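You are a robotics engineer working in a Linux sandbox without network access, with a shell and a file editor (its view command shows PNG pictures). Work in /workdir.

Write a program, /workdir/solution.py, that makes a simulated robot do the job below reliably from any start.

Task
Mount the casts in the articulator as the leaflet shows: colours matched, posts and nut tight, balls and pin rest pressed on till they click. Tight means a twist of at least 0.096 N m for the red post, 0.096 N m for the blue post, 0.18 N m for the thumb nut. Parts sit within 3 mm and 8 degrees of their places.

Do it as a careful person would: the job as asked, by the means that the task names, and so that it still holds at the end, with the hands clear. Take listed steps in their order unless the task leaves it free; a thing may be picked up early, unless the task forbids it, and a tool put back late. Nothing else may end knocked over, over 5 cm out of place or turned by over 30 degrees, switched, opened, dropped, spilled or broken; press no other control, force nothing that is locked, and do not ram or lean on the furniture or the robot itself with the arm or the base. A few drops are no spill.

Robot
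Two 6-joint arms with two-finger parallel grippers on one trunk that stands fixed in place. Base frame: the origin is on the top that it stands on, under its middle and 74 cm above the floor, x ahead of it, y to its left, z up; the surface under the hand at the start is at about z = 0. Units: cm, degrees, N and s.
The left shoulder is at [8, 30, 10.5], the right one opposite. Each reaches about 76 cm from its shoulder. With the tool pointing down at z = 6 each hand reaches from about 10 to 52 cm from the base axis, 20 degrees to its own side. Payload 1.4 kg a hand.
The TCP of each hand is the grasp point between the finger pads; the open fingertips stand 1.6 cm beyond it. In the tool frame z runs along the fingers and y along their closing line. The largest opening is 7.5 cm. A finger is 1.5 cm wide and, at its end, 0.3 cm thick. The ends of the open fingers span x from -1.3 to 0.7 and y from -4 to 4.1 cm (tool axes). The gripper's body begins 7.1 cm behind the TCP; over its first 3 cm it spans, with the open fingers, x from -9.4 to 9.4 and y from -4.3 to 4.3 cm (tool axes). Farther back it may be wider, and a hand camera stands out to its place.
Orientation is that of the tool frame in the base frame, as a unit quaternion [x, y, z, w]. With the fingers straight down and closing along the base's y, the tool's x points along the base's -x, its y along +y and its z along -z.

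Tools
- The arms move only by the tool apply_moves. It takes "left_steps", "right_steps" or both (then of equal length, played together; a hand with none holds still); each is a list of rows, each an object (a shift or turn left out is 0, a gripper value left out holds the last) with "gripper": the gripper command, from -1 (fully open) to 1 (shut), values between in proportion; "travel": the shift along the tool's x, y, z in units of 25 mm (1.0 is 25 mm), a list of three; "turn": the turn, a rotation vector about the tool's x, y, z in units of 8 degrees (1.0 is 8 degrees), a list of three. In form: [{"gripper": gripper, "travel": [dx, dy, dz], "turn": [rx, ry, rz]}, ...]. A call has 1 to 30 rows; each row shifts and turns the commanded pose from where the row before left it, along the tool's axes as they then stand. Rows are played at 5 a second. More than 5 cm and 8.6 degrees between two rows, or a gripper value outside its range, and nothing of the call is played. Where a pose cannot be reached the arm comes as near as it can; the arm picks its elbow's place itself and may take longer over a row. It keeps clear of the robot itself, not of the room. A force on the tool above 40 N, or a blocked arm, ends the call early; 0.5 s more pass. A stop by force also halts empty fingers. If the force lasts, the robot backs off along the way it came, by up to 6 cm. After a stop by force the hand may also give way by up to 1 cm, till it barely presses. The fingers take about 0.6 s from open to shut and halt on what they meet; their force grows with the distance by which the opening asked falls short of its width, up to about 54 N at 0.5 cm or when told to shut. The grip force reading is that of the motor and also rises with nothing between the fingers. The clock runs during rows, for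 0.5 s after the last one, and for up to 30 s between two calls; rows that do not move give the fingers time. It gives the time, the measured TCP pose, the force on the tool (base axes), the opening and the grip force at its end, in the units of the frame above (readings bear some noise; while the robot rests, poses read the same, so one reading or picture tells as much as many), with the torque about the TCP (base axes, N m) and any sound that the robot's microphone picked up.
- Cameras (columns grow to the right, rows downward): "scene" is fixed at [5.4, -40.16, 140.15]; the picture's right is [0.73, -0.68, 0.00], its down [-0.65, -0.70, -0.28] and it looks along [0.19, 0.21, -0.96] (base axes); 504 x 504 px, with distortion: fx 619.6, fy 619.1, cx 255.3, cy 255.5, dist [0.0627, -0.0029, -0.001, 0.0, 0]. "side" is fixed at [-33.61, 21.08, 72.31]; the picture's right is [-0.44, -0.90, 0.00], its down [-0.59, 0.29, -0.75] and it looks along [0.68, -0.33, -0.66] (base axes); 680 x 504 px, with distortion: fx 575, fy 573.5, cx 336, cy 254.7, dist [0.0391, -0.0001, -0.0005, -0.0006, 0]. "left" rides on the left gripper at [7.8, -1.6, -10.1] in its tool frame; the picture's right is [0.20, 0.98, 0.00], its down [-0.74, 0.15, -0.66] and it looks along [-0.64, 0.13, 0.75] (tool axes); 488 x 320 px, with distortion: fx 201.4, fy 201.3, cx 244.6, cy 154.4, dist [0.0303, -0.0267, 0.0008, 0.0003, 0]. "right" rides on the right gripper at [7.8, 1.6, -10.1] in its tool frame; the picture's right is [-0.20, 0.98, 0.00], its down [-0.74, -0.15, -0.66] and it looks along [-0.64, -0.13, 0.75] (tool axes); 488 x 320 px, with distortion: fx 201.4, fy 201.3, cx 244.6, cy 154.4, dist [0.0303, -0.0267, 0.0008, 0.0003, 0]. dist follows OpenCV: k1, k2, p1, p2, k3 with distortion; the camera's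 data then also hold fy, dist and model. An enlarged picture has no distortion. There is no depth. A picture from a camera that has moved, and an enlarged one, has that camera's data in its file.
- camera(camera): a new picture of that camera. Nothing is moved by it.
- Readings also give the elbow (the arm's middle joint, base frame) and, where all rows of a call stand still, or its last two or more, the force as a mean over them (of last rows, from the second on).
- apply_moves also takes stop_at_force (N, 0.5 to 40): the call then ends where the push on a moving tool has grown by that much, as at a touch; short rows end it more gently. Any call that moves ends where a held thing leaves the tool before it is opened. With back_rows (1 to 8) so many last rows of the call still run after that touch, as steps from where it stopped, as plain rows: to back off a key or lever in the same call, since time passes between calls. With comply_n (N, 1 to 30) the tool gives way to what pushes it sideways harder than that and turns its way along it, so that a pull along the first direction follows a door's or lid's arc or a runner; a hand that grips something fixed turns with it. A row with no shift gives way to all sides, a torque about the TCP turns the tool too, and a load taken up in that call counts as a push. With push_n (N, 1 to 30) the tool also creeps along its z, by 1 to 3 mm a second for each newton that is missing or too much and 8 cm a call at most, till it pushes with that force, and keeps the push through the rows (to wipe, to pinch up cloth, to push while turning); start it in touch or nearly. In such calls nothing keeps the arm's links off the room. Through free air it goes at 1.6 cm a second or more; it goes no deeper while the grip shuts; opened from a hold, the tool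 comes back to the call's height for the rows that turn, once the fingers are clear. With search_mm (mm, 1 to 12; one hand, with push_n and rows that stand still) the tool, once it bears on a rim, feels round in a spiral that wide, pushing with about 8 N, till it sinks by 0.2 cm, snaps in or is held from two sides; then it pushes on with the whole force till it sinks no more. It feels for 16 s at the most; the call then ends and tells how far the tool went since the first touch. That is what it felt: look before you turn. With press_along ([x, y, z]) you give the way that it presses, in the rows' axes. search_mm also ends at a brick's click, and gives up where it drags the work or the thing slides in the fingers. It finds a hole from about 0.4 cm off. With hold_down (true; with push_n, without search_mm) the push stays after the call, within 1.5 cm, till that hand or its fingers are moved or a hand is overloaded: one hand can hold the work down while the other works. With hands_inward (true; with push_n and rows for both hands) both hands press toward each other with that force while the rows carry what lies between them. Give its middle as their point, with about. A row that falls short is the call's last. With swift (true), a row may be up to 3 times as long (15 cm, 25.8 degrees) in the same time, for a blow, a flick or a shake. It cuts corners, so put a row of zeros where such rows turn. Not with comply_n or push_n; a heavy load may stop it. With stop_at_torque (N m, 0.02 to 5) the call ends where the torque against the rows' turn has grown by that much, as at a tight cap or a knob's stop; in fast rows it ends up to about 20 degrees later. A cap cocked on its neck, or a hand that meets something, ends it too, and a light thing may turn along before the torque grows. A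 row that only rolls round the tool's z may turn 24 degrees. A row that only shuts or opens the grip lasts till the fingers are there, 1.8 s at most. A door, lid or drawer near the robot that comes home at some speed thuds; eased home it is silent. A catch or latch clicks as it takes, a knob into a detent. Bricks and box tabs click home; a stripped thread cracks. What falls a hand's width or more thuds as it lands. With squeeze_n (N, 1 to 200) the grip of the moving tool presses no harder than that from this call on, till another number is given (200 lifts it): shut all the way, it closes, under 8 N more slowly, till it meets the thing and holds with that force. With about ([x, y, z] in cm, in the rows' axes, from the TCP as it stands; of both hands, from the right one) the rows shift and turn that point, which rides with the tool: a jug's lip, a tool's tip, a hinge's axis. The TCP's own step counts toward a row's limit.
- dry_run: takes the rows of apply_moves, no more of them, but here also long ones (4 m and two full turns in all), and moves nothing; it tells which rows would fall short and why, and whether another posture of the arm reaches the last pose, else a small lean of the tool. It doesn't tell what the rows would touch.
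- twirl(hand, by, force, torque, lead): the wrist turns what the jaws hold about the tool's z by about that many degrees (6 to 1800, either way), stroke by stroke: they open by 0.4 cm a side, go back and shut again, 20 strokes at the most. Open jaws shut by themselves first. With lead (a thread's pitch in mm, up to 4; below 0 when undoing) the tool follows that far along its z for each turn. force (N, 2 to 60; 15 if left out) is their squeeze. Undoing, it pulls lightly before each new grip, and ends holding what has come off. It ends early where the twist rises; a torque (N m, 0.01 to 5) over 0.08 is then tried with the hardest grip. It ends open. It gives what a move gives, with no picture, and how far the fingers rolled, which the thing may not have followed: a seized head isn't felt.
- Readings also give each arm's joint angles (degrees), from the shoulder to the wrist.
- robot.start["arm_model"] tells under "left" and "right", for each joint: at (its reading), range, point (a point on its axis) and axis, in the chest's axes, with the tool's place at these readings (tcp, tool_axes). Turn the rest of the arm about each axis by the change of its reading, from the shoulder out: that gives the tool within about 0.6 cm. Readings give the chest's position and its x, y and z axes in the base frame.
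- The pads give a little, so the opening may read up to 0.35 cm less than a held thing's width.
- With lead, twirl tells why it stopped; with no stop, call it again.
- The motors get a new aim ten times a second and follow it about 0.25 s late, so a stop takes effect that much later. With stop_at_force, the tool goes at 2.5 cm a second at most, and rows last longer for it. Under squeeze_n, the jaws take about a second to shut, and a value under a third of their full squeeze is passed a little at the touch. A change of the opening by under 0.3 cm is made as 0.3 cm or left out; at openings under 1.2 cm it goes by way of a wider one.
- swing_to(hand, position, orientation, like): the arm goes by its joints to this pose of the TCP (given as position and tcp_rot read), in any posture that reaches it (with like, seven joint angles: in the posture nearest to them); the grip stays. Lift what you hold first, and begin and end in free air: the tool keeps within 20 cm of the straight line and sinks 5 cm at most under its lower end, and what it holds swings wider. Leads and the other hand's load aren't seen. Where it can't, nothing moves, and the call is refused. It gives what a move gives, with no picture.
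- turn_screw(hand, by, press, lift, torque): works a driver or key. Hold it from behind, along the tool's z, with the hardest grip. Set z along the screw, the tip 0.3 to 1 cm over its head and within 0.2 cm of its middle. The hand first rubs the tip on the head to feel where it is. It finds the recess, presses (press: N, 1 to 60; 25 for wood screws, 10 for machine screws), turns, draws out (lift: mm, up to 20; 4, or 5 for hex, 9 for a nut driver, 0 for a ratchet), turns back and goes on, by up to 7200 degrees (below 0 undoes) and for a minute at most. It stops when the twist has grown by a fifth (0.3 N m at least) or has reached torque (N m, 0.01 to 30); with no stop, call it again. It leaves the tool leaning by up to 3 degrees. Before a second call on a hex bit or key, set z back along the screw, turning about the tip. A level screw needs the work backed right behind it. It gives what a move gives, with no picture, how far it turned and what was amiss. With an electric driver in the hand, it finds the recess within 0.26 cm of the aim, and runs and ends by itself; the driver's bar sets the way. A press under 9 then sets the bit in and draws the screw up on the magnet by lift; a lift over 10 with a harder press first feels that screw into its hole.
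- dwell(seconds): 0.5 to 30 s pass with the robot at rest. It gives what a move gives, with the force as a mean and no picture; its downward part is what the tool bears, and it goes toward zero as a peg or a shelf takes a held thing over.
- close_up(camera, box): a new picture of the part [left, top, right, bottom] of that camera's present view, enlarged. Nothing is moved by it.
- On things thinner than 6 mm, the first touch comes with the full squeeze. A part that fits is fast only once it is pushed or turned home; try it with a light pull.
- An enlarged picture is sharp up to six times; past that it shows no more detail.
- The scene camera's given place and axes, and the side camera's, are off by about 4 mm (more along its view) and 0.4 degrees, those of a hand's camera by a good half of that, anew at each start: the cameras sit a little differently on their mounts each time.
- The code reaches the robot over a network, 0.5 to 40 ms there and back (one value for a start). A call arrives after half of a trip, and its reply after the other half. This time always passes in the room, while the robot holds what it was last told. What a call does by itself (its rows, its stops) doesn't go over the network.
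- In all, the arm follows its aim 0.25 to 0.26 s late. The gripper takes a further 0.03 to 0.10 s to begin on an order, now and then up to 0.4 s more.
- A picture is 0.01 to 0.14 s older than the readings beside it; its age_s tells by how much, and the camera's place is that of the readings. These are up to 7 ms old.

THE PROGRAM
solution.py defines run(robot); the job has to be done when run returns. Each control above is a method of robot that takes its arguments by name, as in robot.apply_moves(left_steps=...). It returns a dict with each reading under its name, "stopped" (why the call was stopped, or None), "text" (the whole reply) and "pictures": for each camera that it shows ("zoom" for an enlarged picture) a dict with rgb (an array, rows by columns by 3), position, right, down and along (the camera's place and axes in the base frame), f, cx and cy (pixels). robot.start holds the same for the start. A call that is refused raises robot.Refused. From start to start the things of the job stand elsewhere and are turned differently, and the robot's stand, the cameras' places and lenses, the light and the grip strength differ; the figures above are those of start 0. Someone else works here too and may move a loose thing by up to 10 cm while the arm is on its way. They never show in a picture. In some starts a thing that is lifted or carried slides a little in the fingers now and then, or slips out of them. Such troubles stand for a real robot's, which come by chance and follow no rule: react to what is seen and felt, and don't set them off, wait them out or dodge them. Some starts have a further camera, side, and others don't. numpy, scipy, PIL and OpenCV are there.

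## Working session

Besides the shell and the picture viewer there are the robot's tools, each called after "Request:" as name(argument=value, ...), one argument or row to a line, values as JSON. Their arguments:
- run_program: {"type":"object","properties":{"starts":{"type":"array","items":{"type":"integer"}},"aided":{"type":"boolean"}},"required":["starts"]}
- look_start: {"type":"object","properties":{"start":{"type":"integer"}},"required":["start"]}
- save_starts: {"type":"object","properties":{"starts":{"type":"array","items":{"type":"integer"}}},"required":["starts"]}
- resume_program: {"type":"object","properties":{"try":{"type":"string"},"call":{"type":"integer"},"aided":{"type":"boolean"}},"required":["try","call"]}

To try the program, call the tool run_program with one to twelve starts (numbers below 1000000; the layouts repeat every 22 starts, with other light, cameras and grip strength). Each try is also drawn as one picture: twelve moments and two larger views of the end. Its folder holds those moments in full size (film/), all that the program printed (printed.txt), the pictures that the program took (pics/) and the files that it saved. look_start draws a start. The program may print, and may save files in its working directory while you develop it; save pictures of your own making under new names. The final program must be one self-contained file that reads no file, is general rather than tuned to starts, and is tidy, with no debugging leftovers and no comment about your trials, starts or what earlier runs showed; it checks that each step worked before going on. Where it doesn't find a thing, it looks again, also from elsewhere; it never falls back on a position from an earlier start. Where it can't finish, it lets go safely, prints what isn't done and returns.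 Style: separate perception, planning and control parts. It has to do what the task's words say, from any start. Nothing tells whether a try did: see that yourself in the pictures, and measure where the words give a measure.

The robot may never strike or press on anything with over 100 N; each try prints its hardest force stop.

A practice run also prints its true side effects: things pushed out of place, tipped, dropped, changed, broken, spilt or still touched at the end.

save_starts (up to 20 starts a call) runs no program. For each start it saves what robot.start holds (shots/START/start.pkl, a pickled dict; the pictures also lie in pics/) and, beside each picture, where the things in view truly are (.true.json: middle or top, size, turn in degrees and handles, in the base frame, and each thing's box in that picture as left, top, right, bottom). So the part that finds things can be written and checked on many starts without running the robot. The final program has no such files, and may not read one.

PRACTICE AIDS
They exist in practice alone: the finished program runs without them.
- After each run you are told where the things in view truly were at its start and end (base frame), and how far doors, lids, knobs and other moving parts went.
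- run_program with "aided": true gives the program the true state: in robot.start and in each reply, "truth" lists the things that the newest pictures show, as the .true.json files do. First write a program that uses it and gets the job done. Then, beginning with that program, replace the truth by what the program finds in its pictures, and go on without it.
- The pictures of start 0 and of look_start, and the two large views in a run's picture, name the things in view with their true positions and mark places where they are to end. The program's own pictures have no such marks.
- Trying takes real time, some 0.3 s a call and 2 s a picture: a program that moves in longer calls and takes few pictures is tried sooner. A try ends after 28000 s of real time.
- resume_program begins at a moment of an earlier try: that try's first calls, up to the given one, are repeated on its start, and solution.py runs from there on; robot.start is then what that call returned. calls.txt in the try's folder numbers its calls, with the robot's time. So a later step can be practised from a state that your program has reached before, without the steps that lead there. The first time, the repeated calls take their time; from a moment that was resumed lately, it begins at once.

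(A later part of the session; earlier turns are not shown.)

```bash
cd /workdir && wc -l src/*.py && cat src/c_xfinder.py
```

```text
   119 src/a_geometry.py
   198 src/b_shapes.py
   109 src/b_things.py
   217 src/c_belief.py
   208 src/c_vision.py
   173 src/c_weyes.py
   438 src/c_xfinder.py
    95 src/d_kinematics.py
   175 src/e_room.py
   478 src/f_planner.py
    46 src/f_steps.py
   207 src/g_arm.py
   574 src/h_skills.py
   144 src/i_job.py
  3181 total


# ======================================================================================
# Perception: finding things on the table
# ======================================================================================

# Logarithms of red over green, of blue over green and of brightness, each against the table's: means, deviations.
COLOURS = {
    "table": ((0, 0.01, -0.1), (0.045, 0.055, 0.45)),
    "white": ((-0.135, 0.14, 0.68), (0.05, 0.055, 0.42)),
    "grey": ((-0.13, 0.145, 0.35), (0.06, 0.06, 0.48)),
    "black": ((-0.11, 0.14, -0.52), (0.07, 0.08, 0.42)),
    "slate": ((-0.3, 0.28, 0.1), (0.08, 0.08, 0.4)),
    "red": ((0.66, 0.1, -0.15), (0.27, 0.08, 0.4)),
    "pink": ((0.69, 0.21, 0.02), (0.16, 0.06, 0.35)),
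    "orange": ((0.38, -0.43, 0.07), (0.1, 0.16, 0.35)),
    "yellow": ((-0.04, -0.22, 0.3), (0.045, 0.08, 0.35)),
    "green": ((-0.75, -0.26, -0.08), (0.22, 0.1, 0.35)),
    "blue": ((-0.5, 0.58, -0.06), (0.22, 0.18, 0.4)),
}
DRAB = np.isin(list(COLOURS), ("white", "grey", "black", "slate"))
WORKSPACE = np.array([(-12.0, -66.0), (92.0, 70.0)])
TABLE_MIDDLE = np.array([(8.0, -22.0), (44.0, 32.0)])
GLANCES = np.vstack([Z, unit(level(circle(0.55)[::5], 1))])


def shades(rgb):
    logs = np.log(rgb + 6)
    return np.stack([logs[..., 0] - logs[..., 1], logs[..., 2] - logs[..., 1], logs.mean(-1)], -1)


def commonest_shade(samples, start):
    """The middle of the crowd of shades whose hue is near that of start."""
    for width in (0.1, 0.06):
        start = np.average(samples, 0, np.exp(-(norm((samples - start)[:, :2]) / width) ** 2) + 1e-9)
    return start


@dataclass
class Probes:
    """Points in and around a thing that show the same colour from most directions above it."""
    points: np.ndarray
    colours: np.ndarray
    weights: np.ndarray
    size: float

    def core(self):
        """The indices of the innermost probes of each of the thing's own colours."""
        order = np.argsort(norm(self.points[:, :2]))
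        return np.concatenate([order[self.colours[order] == k][:2] for k in np.unique(self.colours) if k])


def make_probes(parts, blur):
    """Probes for shapes at poses (shape, pose) that stand together on the table, for a picture with this blur (cm)."""
    corners = np.vstack([carry(T, shape.corners) for shape, T in parts])
    size = norm(corners[:, :2]).max()
    random, border = np.random.default_rng(0), 0.9 + 0.1 * size
    inner = np.vstack([carry(T, random.dirichlet(np.full(len(s.corners), 2 / len(s.corners)), 150) @ s.corners)
                       for shape, T in parts for s in shape.solids]
                      + [carry(T, level(random.dirichlet(np.ones(len(m.outline)), 20) @ m.outline, m.z))
                         for shape, T in parts for m in shape.marks])
    edges = np.vstack([carry(T, shape.points) for shape, T in parts])
    edges = random.choice(edges[edges[:, 2] < 12], 400)
    around = edges + level(circle(border), 0)[random.integers(ROUND, size=len(edges))] * random.uniform(0.5, 1, (len(edges), 1))
    points, seen = np.vstack([inner, around]), []
    for glance, aside in zip(np.vstack([GLANCES] * 2), level(circle(blur + 0.02 * size), 0)[::2]):
        eye = 150 * glance
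        ends = points + aside
        ends = eye + (ends - eye) * eye[2] / (eye[2] - ends[:, 2:])
        shares, colours = zip(*(shape.colours_seen(point(inverse(T), eye), carry(inverse(T), ends)) for shape, T in parts))
        seen.append(np.where(np.isfinite(shares).any(0), np.array(colours)[np.argmin(shares, 0), np.arange(len(ends))], "table"))
    chosen, colours, weights = [], [], []
    for k, colour in enumerate(COLOURS):
        steady = (np.array(seen) == colour).mean(0)
        fine = np.flatnonzero(steady > 0.8)
< truncated lines 152-250 >
...rm(logs[self._pixels(inner)[:2]] - logs[self._pixels(outer)[:2]])
        return np.where(self.shows(inner) & self.shows(outer), (change / 0.4).clip(0, 1), self.BLANK).mean(-1)

    def suspects(self, probes, spots, yaws):
        """How well a thing fits at the likelier of these spots: rows of score, x, y and yaw, the best first."""
        places, core = level(spots, 0)[:, None], probes.core()
        places = places[self.fitness(places + probes.points[core] * Z, probes.colours[core]).max(1) > self.BLANK - 0.02]
        if len(places) > 1500:
            places = places[(self.fitness(places + level(circle(probes.size + 2)[::4], 0), 0) > 0.6).sum(1) > 1]
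        rows, own = [], probes.weights * (probes.colours > 0)
        for yaw in yaws:
            fitness = self.fitness(places + probes.points @ rot(yaw * Z).T, probes.colours)
            seen = fitness @ own > 0.52 * own.sum()
            rows.append(np.c_[fitness[seen] @ probes.weights, places[seen, 0, :2], np.full(seen.sum(), yaw)])
        rows = np.vstack(rows)
        return rows[np.argsort(-rows[:, 0])[:20000]]


class Area:
    """A convex part of the ground plan."""

    def __init__(self, points):
        hull = ConvexHull(points[:, :2])
        self.corners, self.sides = level(hull.points[hull.vertices], 0), hull.equations

    def depth(self, points):
        """How far points lie inside."""
        return -(points[..., :2] @ self.sides[:, :2].T + self.sides[:, 2]).max(-1)


def bare_table(view):
    """The spots at which a view shows wide stretches of table."""
    spots = level(grid_of([(-90, -90), (90, 90)], 1.0), 0).reshape(180, 180, 3)
    bare = cv2.erode((view.fitness(spots, 0) > 0.7).astype(np.uint8), np.ones((3, 3)))
    patches = cv2.connectedComponents(bare, connectivity=4)[1]
    return spots[(np.bincount(patches.ravel())[patches] > 150) & (bare > 0)]


def grid_of(bounds, step):
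    return np.stack(np.meshgrid(*(np.arange(low, high, step) for low, high in np.transpose(bounds))), -1).reshape(-1, 2)


def distinct(rows, count, apart, turned_by=np.inf):
    """The first few rows (score, x, y, yaw) that differ by a distance or a turn."""
    out = []
    while len(rows) and len(out) < count:
        out.append(rows[0])
        rows = rows[(norm(rows[:, 1:3] - rows[0, 1:3]) > apart) | (np.abs(wrap(rows[:, 3] - rows[0, 3])) > turned_by)]
    return out


class Finder:
    """Searches whole pictures for things by their colours, and makes sure of each by its edges in a closer view."""
    SPOTS = level(grid_of(WORKSPACE, 2.0), 0)

    def __init__(self, belief, eyes):
        self.belief, self.eyes = belief, eyes
        self.promise, self.explained = np.ones(len(self.SPOTS)), np.zeros(len(self.SPOTS), bool)
        self.last_seen = {}
        self.table = Area(np.array([np.zeros(3)] + [hand.chain.foot for hand in belief.hands.values()]))
        for name in SHAPES:
            belief.lose(name)
        for name in IN_BOARD:
            self.put_in_board(name)

    def put_in_board(self, name):
        self.belief.put(name, "board", IN_BOARD[name], spread((0.1, 0.1, 0.05), (0.7, 0.7, 0)))

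    def family(self, name):
        """A thing and what rides on it."""
        return [name] + [n for n in SHAPES if self.belief.frames[n].parent == name]

    def probes(self, name, stance, blur):
        return make_probes([(SHAPES[n], stance @ self.belief.relative(n, name)[0]) for n in self.family(name)], blur)

    def loose(self):
        """The things that ride on nothing, the largest first."""
        return sorted((n for n in SHAPES if self.belief.frames[n].parent is None), key=lambda n: -SHAPES[n].radius)

    def smaller(self, name):
        return self.loose()[self.loose().index(name) + 1:]

    def view(self, picture, camera, shown, table=None):
        """A view in which all things but those shown are hidden; a whole picture needs no shade of the table."""
        view = View(picture, self.belief.pose(f"{camera} camera"), self.eyes.arms_in(camera), table)
        if camera == "scene" and table is None:
            self.table = Area(np.vstack([self.table.corners, bare_table(view)]))
        for name in self.belief.known(SHAPES):
            if not any(name in self.family(one) for one in shown):
                view.hide(name, self.belief.pose(name))
        return view

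    def around(self, spots, width):
        """Weights for all spots that fall off with the distance from each of these."""
        return np.exp(-(norm((self.SPOTS - spots[..., None, :])[..., :2]) / width) ** 2)

    def lose(self, name):
        """Give up a thing's place; the search for it will begin around there."""
        if self.belief.known([name]):
            self.last_seen[name] = point(self.belief.pose(name), SHAPES[name].centre)
            self.promise = self.promise.clip(1) + 50 * self.around(self.last_seen[name], 10)
        self.belief.lose(name)

    def unexplained(self, spots):
        """How much of the table around each spot has never been seen bare, or under a known thing."""
        return self.around(spots, 10) @ (~self.explained & (self.table.depth(self.SPOTS) > 2))

    def next_spot(self):
        """The spot on the table around which a look promises the most."""
        spots = self.SPOTS[self.table.depth(self.SPOTS) > -4]
        spots = spots[(spots[:, :2] % 4 == 0).all(1)] if len(spots) > 100 else spots
        spot = spots[(self.around(spots, 7) @ (self.promise * (self.table.depth(self.SPOTS) > -8))).argmax()]
        self.promise *= 1 - 0.9 * self.around(spot, 9)
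        return spot

    def search(self, camera, names, bounds=WORKSPACE):
        """Look for things in all that a camera sees of the ground within bounds; returns those that stay lost.

        A piece of a thing can pass for a smaller one, so the larger ones have the first claim.
        """
        names = set(names)
        overview = self.view(self.eyes.whole_picture(camera), camera, self.loose())
        near = norm(self.SPOTS - inverse(overview.back)[:3, 3]) < (np.inf if camera == "scene" else 45)
        self.promise[overview.shows(self.SPOTS) & near] *= 0.6
        for name in self.loose():
            if name in names and self.seek(overview, camera, name, bounds):
                overview.back = inverse(self.belief.pose(f"{camera} camera"))
                names.update(n for n in self.belief.known(self.smaller(name))
                             if (self.heights_under(n, [name]) > 0.1).mean() > 0.4)
            for n in self.belief.known(self.family(name)):
                overview.hide(n, self.belief.pose(n))
        self.explained |= near & (overview.fitness(self.SPOTS, 0) > 0.6)
        return [name for name in self.loose() if name in names and not self.belief.known([name])]

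    def seek(self, overview, camera, name, bounds):
        """Whether a thing is at one of the spots that look the most like it in a view."""
        suspects = []
        for stance in stances(name):
            probes = self.probes(name, stance, 0.3)
            spots = grid_of(bounds, 0.35 + 0.06 * probes.size)
            rows = overview.suspects(probes, spots[self.table.depth(spots) > -12], yaws_for(probes.size, 1.0))
            if name == "leaflet":
                return self.seek_leaflet(overview, camera, stance, rows[rows[:, 0] > 0.55])
            suspects += [(row, stance) for row in distinct(rows, 3, probes.size) if row[0] > 0.6]
        last = self.last_seen.get(name, np.full(3, np.inf))
        suspects.sort(key=lambda suspect: -suspect[0][0] - 0.15 * (norm(suspect[0][1:3] - last[:2]) < 12))
        if any(self.confirm(camera, name, stance, row, overview.table) for row, stance in suspects[:5]):
            return True
        self.belief.lose(name)
        for row, _ in suspects[:1 * (camera == "scene" and name not in SCENERY)]:
            self.promise += 50 * (row[0] - 0.6) * self.around(level(row[None, 1:3], 0)[0], 3)
        return False

    def seek_leaflet(self, view, camera, stance, rows):
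        """The leaflet stands on the table and faces the robot. Its print can pass for its edges, so all its rim counts."""
        def places(rows):
            return pose(level(rows[:, 1:3], 0), rot(rows[:, 3:] * Z)) @ stance

        def ranked(rows, width):
            outlines = (level(inset(SHEET, by), 0) for by in (width, -width))
            rims = (np.linspace(corners, np.roll(corners, 1, 0), 13)[1:-1].reshape(-1, 3) for corners in outlines)
            return rows[np.argsort(-rows[:, 0] - view.contrast(*(carry(places(rows), rim) for rim in rims)))]

        feet, fronts, fits = places(rows)[:, :3, 3], places(rows)[:, :3, 2], []
        rows = rows[(self.table.depth(feet) > 5) & ((unit(feet) * fronts).sum(1) < -0.25)]
        for row in distinct(ranked(rows, 1.1), 6, 3, 6 * DEG):
            near = row + self.eyes.random.normal(0, (0, 1.2, 1.2, 3 * DEG), (2000, 4))
            self.suppose(camera, "leaflet", stance, ranked(near, 0.6)[0])
            fits.append(self.eyes.fit(view.picture, camera, ["leaflet"])["leaflet"])
        self.belief.lose("leaflet")
        best = max((fit for fit in fits if fit.length > 60 and fit.match > 0.66), key=lambda fit: fit.match, default=None)
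        if best:
            self.belief.put("leaflet", None, self.belief.pose(f"{camera} camera") @ best.pose, spread(0.5, 1))
        return bool(best)

    def heights_under(self, name, others):
        """How high other things, with what rides on them, stand under the inner part of a thing."""
        shape = SHAPES[name]
        ends = carry(self.belief.pose(name), np.vstack([0.8 * shape.corners + 0.2 * shape.centre, shape.centre])) * (1, 1, 0)
        eye, shares = ends[-1] + 100 * Z, np.ones(len(ends))
        for other in self.belief.known(n for one in others if one not in SCENERY for n in self.family(one)):
            back = inverse(self.belief.pose(other))
            if norm(point(back, ends[-1])) < 25:
                shares = np.minimum(shares, SHAPES[other].colours_seen(point(back, eye), carry(back, ends))[0])
        return 100 * (1 - shares)

    def suppose(self, camera, name, stance, row):
        """Believe a thing to rest where a row (score, x, y, yaw) from a camera's picture says, maybe on another."""
        size, frame, T = SHAPES[name].radius, f"{camera} camera", flat_pose(*row[1:]) @ stance
        self.belief.put(name, None, T, spread(0.5, 2) if name in SCENERY else spread(0.01, 0.1))
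        heights = self.heights_under(name, set(self.loose()) - {name, *self.smaller(name)})
        if name in SEATS and 0.5 < heights.max() < 2.5:
            eye = self.belief.pose(frame)[:3, 3]
            lift = (eye - T[:3, 3]) / eye[2] * heights[heights > 0.1].mean() * min(2 * (heights > 0.1).mean(), 1)
            self.belief.put(name, None, shifted(T, lift), spread(0.4, 6))
        self.belief.stir(name, 10, np.clip(16 / size, 5, 12) * (name not in ROUND_PARTS or lies(stance)))
        T = self.belief.relative(name, frame)[0]
        sight = unit(inverse(T)[:3, 3])
        across = (np.eye(3) - np.outer(sight, sight)) / (0.15 + 0.05 * size) ** 2
        self.belief.absorb([(name, frame, T, block_diag(across, np.zeros((3, 3))), np.zeros(6))])

    def confirm(self, camera, name, stance, row, table):
        """Take a closer look at a suspect; where it is the thing, the belief learns its place."""
        family, probes = self.family(name), self.probes(name, stance, 0.06)
        self.suppose(camera, name, stance, row)
        picture = self.eyes.picture(camera, np.vstack([carry(self.belief.pose(n), SHAPES[n].corners) for n in family]), 3.0)
        view, reach = self.view(picture, camera, [name, *self.smaller(name)], table), 1 + 0.1 * probes.size
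        rows = view.suspects(probes, grid_of([row[1:3] - reach, row[1:3] + reach], reach / 10), yaws_for(probes.size, 0.2))
        tried = []
        for row in distinct(rows, 1 if name in ROUND_PARTS and not lies(stance) else 5, np.inf, 25 * DEG):
            each, own = view.by_colour(probes, row)
            if row[0] > max(rows[0, 0] - 0.1, 0.66) and own > 0.62 and ("plate" not in name or each.min() > 0.45):
                self.suppose(camera, name, stance, row)
                fits = self.eyes.fit(picture, camera, family)
                match = np.average([fits[n].match for n in family], weights=[fits[n].length + 1e-6 for n in family])
                shown = fits[name].good and sum(fits[n].length for n in family) > 1.5 * SHAPES[name].radius
                if shown and match > max(0.45, 1.35 - row[0]) or "ball" in name and row[0] > 0.78:
                    tried.append((match + row[0], row, fits))
                if match > 0.7:
                    break
        if tried:
            _, row, fits = max(tried, key=lambda t: t[0])
            self.suppose(camera, name, stance, row)
            self.eyes.absorb(camera, fits, name)
        return bool(tried)

    def check_dip(self, camera, name):
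        """A ball on its side mostly lies level, but may have dipped onto its head: believe what matches better."""
        T = self.belief.pose(name)
        picture = self.eyes.picture(camera, carry(T, SHAPES[name].corners), 1.2)

        def suppose(dipped):
            lying = lying_pose(name, *point(T, SHAPES[name].centre)[:2], np.arctan2(T[1, 2], T[0, 2]), 17 * dipped)
            self.belief.put(name, None, lying @ flat_pose(0, 0, yaw_of(inverse(lying) @ T)), spread(0.01, 0.1))
            self.belief.stir(name, 0.25, 4)

        tried = []
        for dipped in (False, True):
            suppose(dipped)
            fits = self.eyes.fit(picture, camera, [name])
            tried.append((fits[name].match - 0.05 * dipped, fits))
        fits = max(tried, key=lambda t: t[0])[1]
        suppose((self.belief.pose(f"{camera} camera") @ fits[name].pose)[2, 2] < -np.sin(9 * DEG))
        self.eyes.absorb(camera, fits, name)

    def gone(self, camera, names):
        """Those of the things that a camera should see in their places, but doesn't."""
        view = self.view(self.eyes.whole_picture(camera), camera, names)
        missing = []
        for name in names:
            T = self.belief.pose(name)
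            middle = point(T, SHAPES[name].centre) * (1, 1, 0)
            probes = self.probes(name, shifted(T, -middle), 0.3)
            spots = middle[:2] + grid_of([(-0.6, -0.6), (0.7, 0.7)], 0.3)
            each, _ = view.by_colour(probes, np.r_[0, spots[view.score(probes, spots, 0).argmax()], 0])
            bare = view.fitness(middle + probes.points[probes.colours > 0], 0).mean()
            if view.shows(middle + probes.points).mean() > 0.8 and each.max() < 0.55 and bare > 0.3:
                if not self.eyes.look(camera, [name])[name].good:
                    missing.append(name)
        return missing


def yaws_for(size, step):
    """Yaws between which the far end of a thing of this size moves by about a step."""
    return np.linspace(0, 2 * np.pi, int(np.clip(2 * np.pi * size / step, 16, 90)), endpoint=False)
```

```bash
cd /workdir && cat src/i_job.py
```

```text
# ======================================================================================
# The job
# ======================================================================================

ATTEMPTS = 10


class Job:
    """Goes through the leaflet's steps, and gets over what goes wrong in each."""

    def __init__(self, robot):
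        self.bench = Bench(robot)
        self.belief, self.placed, self.done = self.bench.belief, set(), []

    def survey(self):
        bench = self.bench
        lost = bench.finder.search("scene", [name for name in SHAPES if name not in IN_BOARD])
        for arm in bench.arms.values():
            bench.park(arm, PARKINGS[0])
        bench.find(lost)

    def get_ready(self):
        """Measure the errors of both arms, and slide the base a little if a stud is too near an arm's foot."""
        bench = self.bench
        for side in sorted(set(SIDES) - bench.calibrated, reverse=True):
            bench.use(side)
        leg = None if self.placed or bench.base_slid or self.belief.root(STEPS[0].name) else bench.planner.room_for_posts()
        if leg:
            bench.slide_base(leg)

    def keep_track(self):
        """Find again whatever has been moved or lost."""
        loose = self.bench.finder.loose()
        known = self.belief.known(loose)
        lost = self.bench.finder.gone("scene", known) + [n for n in loose if n not in known and n not in SCENERY]
        if lost:
            self.bench.find(lost)

    def attempt(self, step):
        bench = self.bench
        self.keep_track()
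        self.get_ready()
        if step.name not in self.placed:
            if self.belief.root(step.name) is None:
                bench.fetch(step)
            bench.place(step)
            self.placed.add(step.name)
        if step.turns:
            (Screwing if step.onto[0] == "base" else StackScrewing)(bench, step).run()
        if step.pressed:
            bench.click_on(step)

    def recover(self, step, trouble):
        """Get the hand clear, find out where the part is, and put it down if it needs a new grip."""
        bench, name = self.bench, step.name
        held = self.belief.root(name)
        arm = bench.arms[held or bench.planner.working or "left"]
        arm.call("dwell", seconds=0.5)
        aside, height, _ = bench.astray(step)
        if held and arm.opening > bench.leg.grip.width - 0.7:
            bench.rise(arm, max(step.entry + 1 - height, 1) if aside < 1.5 else 1)
        else:
            arm.fingers(min(max(arm.opening, 1) + 1.3, FULL_OPENING))
            bench.rise(arm, 3)
            if held:
                self.find_dropped(step, arm, aside < 0.6)
        if isinstance(trouble, Unseen):
            self.relocate(trouble.name)
        if self.belief.root(name) and not (isinstance(trouble, Unseen) and bench.leg.last):
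            self.put_away(name)

    def put_away(self, name, fall=0.0):
        bench = self.bench
        legs = bench.planner.put_away(bench.leg.side, name, bench.leg.grip, fall)
        if legs:
            bench.leave(name, legs[0])

    def find_dropped(self, step, arm, over_seat):
        """A part that slipped out right over its seat may have gone on by itself."""
        bench, name = self.bench, step.name
        if over_seat:
            self.belief.put(name, "base", pose(np.add(step.seat, step.rest * Z)), spread((0.2, 0.2, 0.3), 3))
            bench.check_seated(arm, step)
            self.placed.add(name)
        else:
            bench.finder.lose(name)

    def relocate(self, name):
        """Search for a thing; one that stood in the board may have been moved with that."""
        bench, in_board = self.bench, self.belief.frames[name].parent == "board"
        self.placed.discard(name)
        if in_board:
            bench.find(["board"])
            if bench.eyes.look("scene", [name])[name].match > 0.35:
                return
        try:
            bench.find([name])
        except Trouble:
            if in_board:
                bench.finder.put_in_board(name)
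                bench.finder.lose("board")
            raise

    def do(self, step):
        trouble = None
        for attempt in range(ATTEMPTS):
            self.bench.planner.restless = 0.7 * max(attempt - 1, 0)
            try:
                if trouble:
                    self.recover(step, trouble)
                self.attempt(step)
                self.done.append(step.name)
                return
            except Trouble as new:
                trouble = new
        self.give_up(step)
        raise trouble

    def give_up(self, step):
        """Leave the part on the table if it is still in the hand."""
        with contextlib.suppress(Trouble):
            self.recover(step, Trouble())
        for fall in (0.0, 0.6, 1.2):
            with contextlib.suppress(Trouble):
                if self.belief.root(step.name):
                    self.put_away(step.name, fall)

    def withdraw(self):
        for arm in self.bench.arms.values():
            with contextlib.suppress(Trouble):
                self.bench.park(arm, PARKINGS[0])


def run(robot):
    job = Job(robot)
    try:
        job.survey()
        for step in STEPS:
            job.do(step)
    except Trouble as trouble:
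        print(f"Stopped: {trouble}. Not done: {', '.join(step.name for step in STEPS if step.name not in job.done)}.")
    job.withdraw()
```

```bash
cd /workdir && sed -n 60,185p src/c_xfinder.py
```

```text
                      + [carry(T, level(random.dirichlet(np.ones(len(m.outline)), 20) @ m.outline, m.z))
                         for shape, T in parts for m in shape.marks])
    edges = np.vstack([carry(T, shape.points) for shape, T in parts])
    edges = random.choice(edges[edges[:, 2] < 12], 400)
    around = edges + level(circle(border), 0)[random.integers(ROUND, size=len(edges))] * random.uniform(0.5, 1, (len(edges), 1))
    points, seen = np.vstack([inner, around]), []
    for glance, aside in zip(np.vstack([GLANCES] * 2), level(circle(blur + 0.02 * size), 0)[::2]):
        eye = 150 * glance
        ends = points + aside
        ends = eye + (ends - eye) * eye[2] / (eye[2] - ends[:, 2:])
        shares, colours = zip(*(shape.colours_seen(point(inverse(T), eye), carry(inverse(T), ends)) for shape, T in parts))
        seen.append(np.where(np.isfinite(shares).any(0), np.array(colours)[np.argmin(shares, 0), np.arange(len(ends))], "table"))
    chosen, colours, weights = [], [], []
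    for k, colour in enumerate(COLOURS):
        steady = (np.array(seen) == colour).mean(0)
        fine = np.flatnonzero(steady > 0.8)
        picks = spread_evenly(points[fine], size + (26 if colour == "table" else 14), 2 * blur + 0.04 * size)
        chosen += fine[picks].tolist()
        colours += [k] * len(picks)
        weights += [max(len(picks), 1) ** -0.6] * len(picks)
    return Probes(points[chosen], np.array(colours), np.array(weights) / sum(weights), size)


def spread_evenly(points, count, apart):
    """The indices of up to so many points that lie as far apart as can be."""
    picks, away = [], np.full(len(points), np.inf)
    while len(picks) < count and away.max(initial=0) > apart:
        picks.append(int(away.argmax()))
        away = np.minimum(away, norm(points - points[picks[-1]]))
    return picks


class View:
    """A picture as maps of how well each colour fits, with the robot's arms left blank."""
    BLANK = 0.4

    def __init__(self, picture, where, arms, table=None):
        self.picture, self.back = picture, inverse(where)
        self.covered, core = (np.any([self._silhouette(*arm, size) for arm in arms], 0) for size in (1.2, 0.6))
        shade = shades(cv2.GaussianBlur(picture.rgb, (0, 0), 0.6))
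        if table is None:
            spots = level(grid_of(TABLE_MIDDLE, 1.0), 0)
            spots = spots[self.shows(spots)]
            samples = shade[self._pixels(spots)[:2]] if len(spots) > 100 else shade[::3, ::3].reshape(-1, 3)
            self.table = commonest_shade(samples, np.median(samples, 0))
        else:
            self.table = commonest_shade(shade[::3, ::3].reshape(-1, 3), table)
        shade = (shade - self.table).astype(np.float32)
        likely = np.array([(1 + (((shade - np.float32(mean)) / np.float32(deviation)) ** 2).sum(-1) / 6) ** -4.5
                           for mean, deviation in COLOURS.values()])
        self.maps = likely / (0.8 * likely.max(0) + 0.2 * likely + 0.004)
        self.drab = self.maps[~DRAB].max(0) < 0.5
        patches = cv2.connectedComponents((self.covered & self.drab).astype(np.uint8), connectivity=4)[1]
        self.maps[:, np.isin(patches, np.unique(patches[core & self.drab]))] = self.BLANK

    def _patch(self, corners, margin=0.0):
        """The pixels that a convex body with these corners in the camera's frame covers, with a margin in cm."""
        mask = np.zeros(self.picture.rgb.shape[:2], np.uint8)
        if corners[:, 2].min() > 1:
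            pixels = self.picture.project(corners[:, None] + level(circle(margin)[::3], 0)).reshape(-1, 2)
            cv2.fillConvexPoly(mask, cv2.convexHull(pixels.round().astype(np.int32)), 1)
        return mask > 0

    def _silhouette(self, shape, T, size):
        """The pixels that a part of the robot covers, with its balls at this share of their size."""
        if not isinstance(shape, Blob):
            return np.any([self._patch(carry(T, solid.corners)) for solid in shape.solids], 0)
        mask, centres = np.zeros(self.picture.rgb.shape[:2], np.uint8), carry(T, shape.balls[:, :3])
        for pixel, depth, radius in zip(self.picture.project(centres), centres[:, 2], size * shape.balls[:, 3]):
            if depth > 2 * radius:
                cv2.circle(mask, pixel.astype(int).tolist(), int(self.picture.focal * radius / depth), 1, -1)
        return mask > 0

    def hide(self, name, T):
        """Make background of a thing that is at the pose T in the room; what lies on it in another colour stays."""
        shape, T = SHAPES[name], self.back @ T
        pieces = [(s.corners, s.colour) for s in shape.solids] + [(level(m.outline, m.z), m.colour) for m in shape.marks]
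        for corners, colour in pieces:
            self.covered |= self._patch(carry(T, corners))
            patch = self._patch(carry(T, corners), 0.3)
            own = (self.maps[list(COLOURS).index(colour)][patch] > 0.2) | self.drab[patch] | (name in SCENERY)
            patch[patch] = own
            self.maps[:, patch] = self.BLANK
            self.maps[0, patch] = 0.8

    def _pixels(self, points):
        seen = carry(self.back.astype(np.float32), points.astype(np.float32))
        pixels = self.picture.project(seen)
        columns, rows = np.moveaxis(np.round(pixels).clip(0, self.picture.size - 1).astype(int), -1, 0)
        return rows, columns, self.picture.inside(pixels, 0) & (seen[..., 2] > 2)

    def fitness(self, points, colours):
        """How well these colours fit at points of the room."""
        rows, columns, inside = self._pixels(points)
        return np.where(inside, self.maps[colours, rows, columns], self.BLANK)

    def score(self, probes, spots, yaw):
        """How well a thing fits at each spot (x, y) with this yaw."""
        return self.fitness(level(spots, 0)[:, None] + probes.points @ rot(yaw * Z).T, probes.colours) @ probes.weights

    def by_colour(self, probes, row):
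        """How well each of a thing's own colours fits where a row (score, x, y, yaw) puts it, and all of them."""
        fitness, own = self.fitness(carry(flat_pose(*row[1:]), probes.points), probes.colours), probes.colours > 0
        each = [fitness[probes.colours == k].mean() for k in np.unique(probes.colours[own])]
        return np.array(each), np.average(fitness[own], weights=probes.weights[own])

    def shows(self, points):
        """Whether points of the room are sure to be in plain view."""
        rows, columns, inside = self._pixels(points)
        return inside & ~self.covered[rows, columns]

    def contrast(self, inner, outer):
        """How much the colours differ, on the whole, between the points of each pair of sets in the room."""
        logs = np.log(cv2.GaussianBlur(self.picture.rgb, (0, 0), 1.5) + 6)
        change = norm(logs[self._pixels(inner)[:2]] - logs[self._pixels(outer)[:2]])
        return np.where(self.shows(inner) & self.shows(outer), (change / 0.4).clip(0, 1), self.BLANK).mean(-1)

    def suspects(self, probes, spots, yaws):
        """How well a thing fits at the likelier of these spots: rows of score, x, y and yaw, the best first."""
        places, core = level(spots, 0)[:, None], probes.core()
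        places = places[self.fitness(places + probes.points[core] * Z, probes.colours[core]).max(1) > self.BLANK - 0.02]
        if len(places) > 1500:
            places = places[(self.fitness(places + level(circle(probes.size + 2)[::4], 0), 0) > 0.6).sum(1) > 1]
        rows, own = [], probes.weights * (probes.colours > 0)
        for yaw in yaws:
            fitness = self.fitness(places + probes.points @ rot(yaw * Z).T, probes.colours)
```

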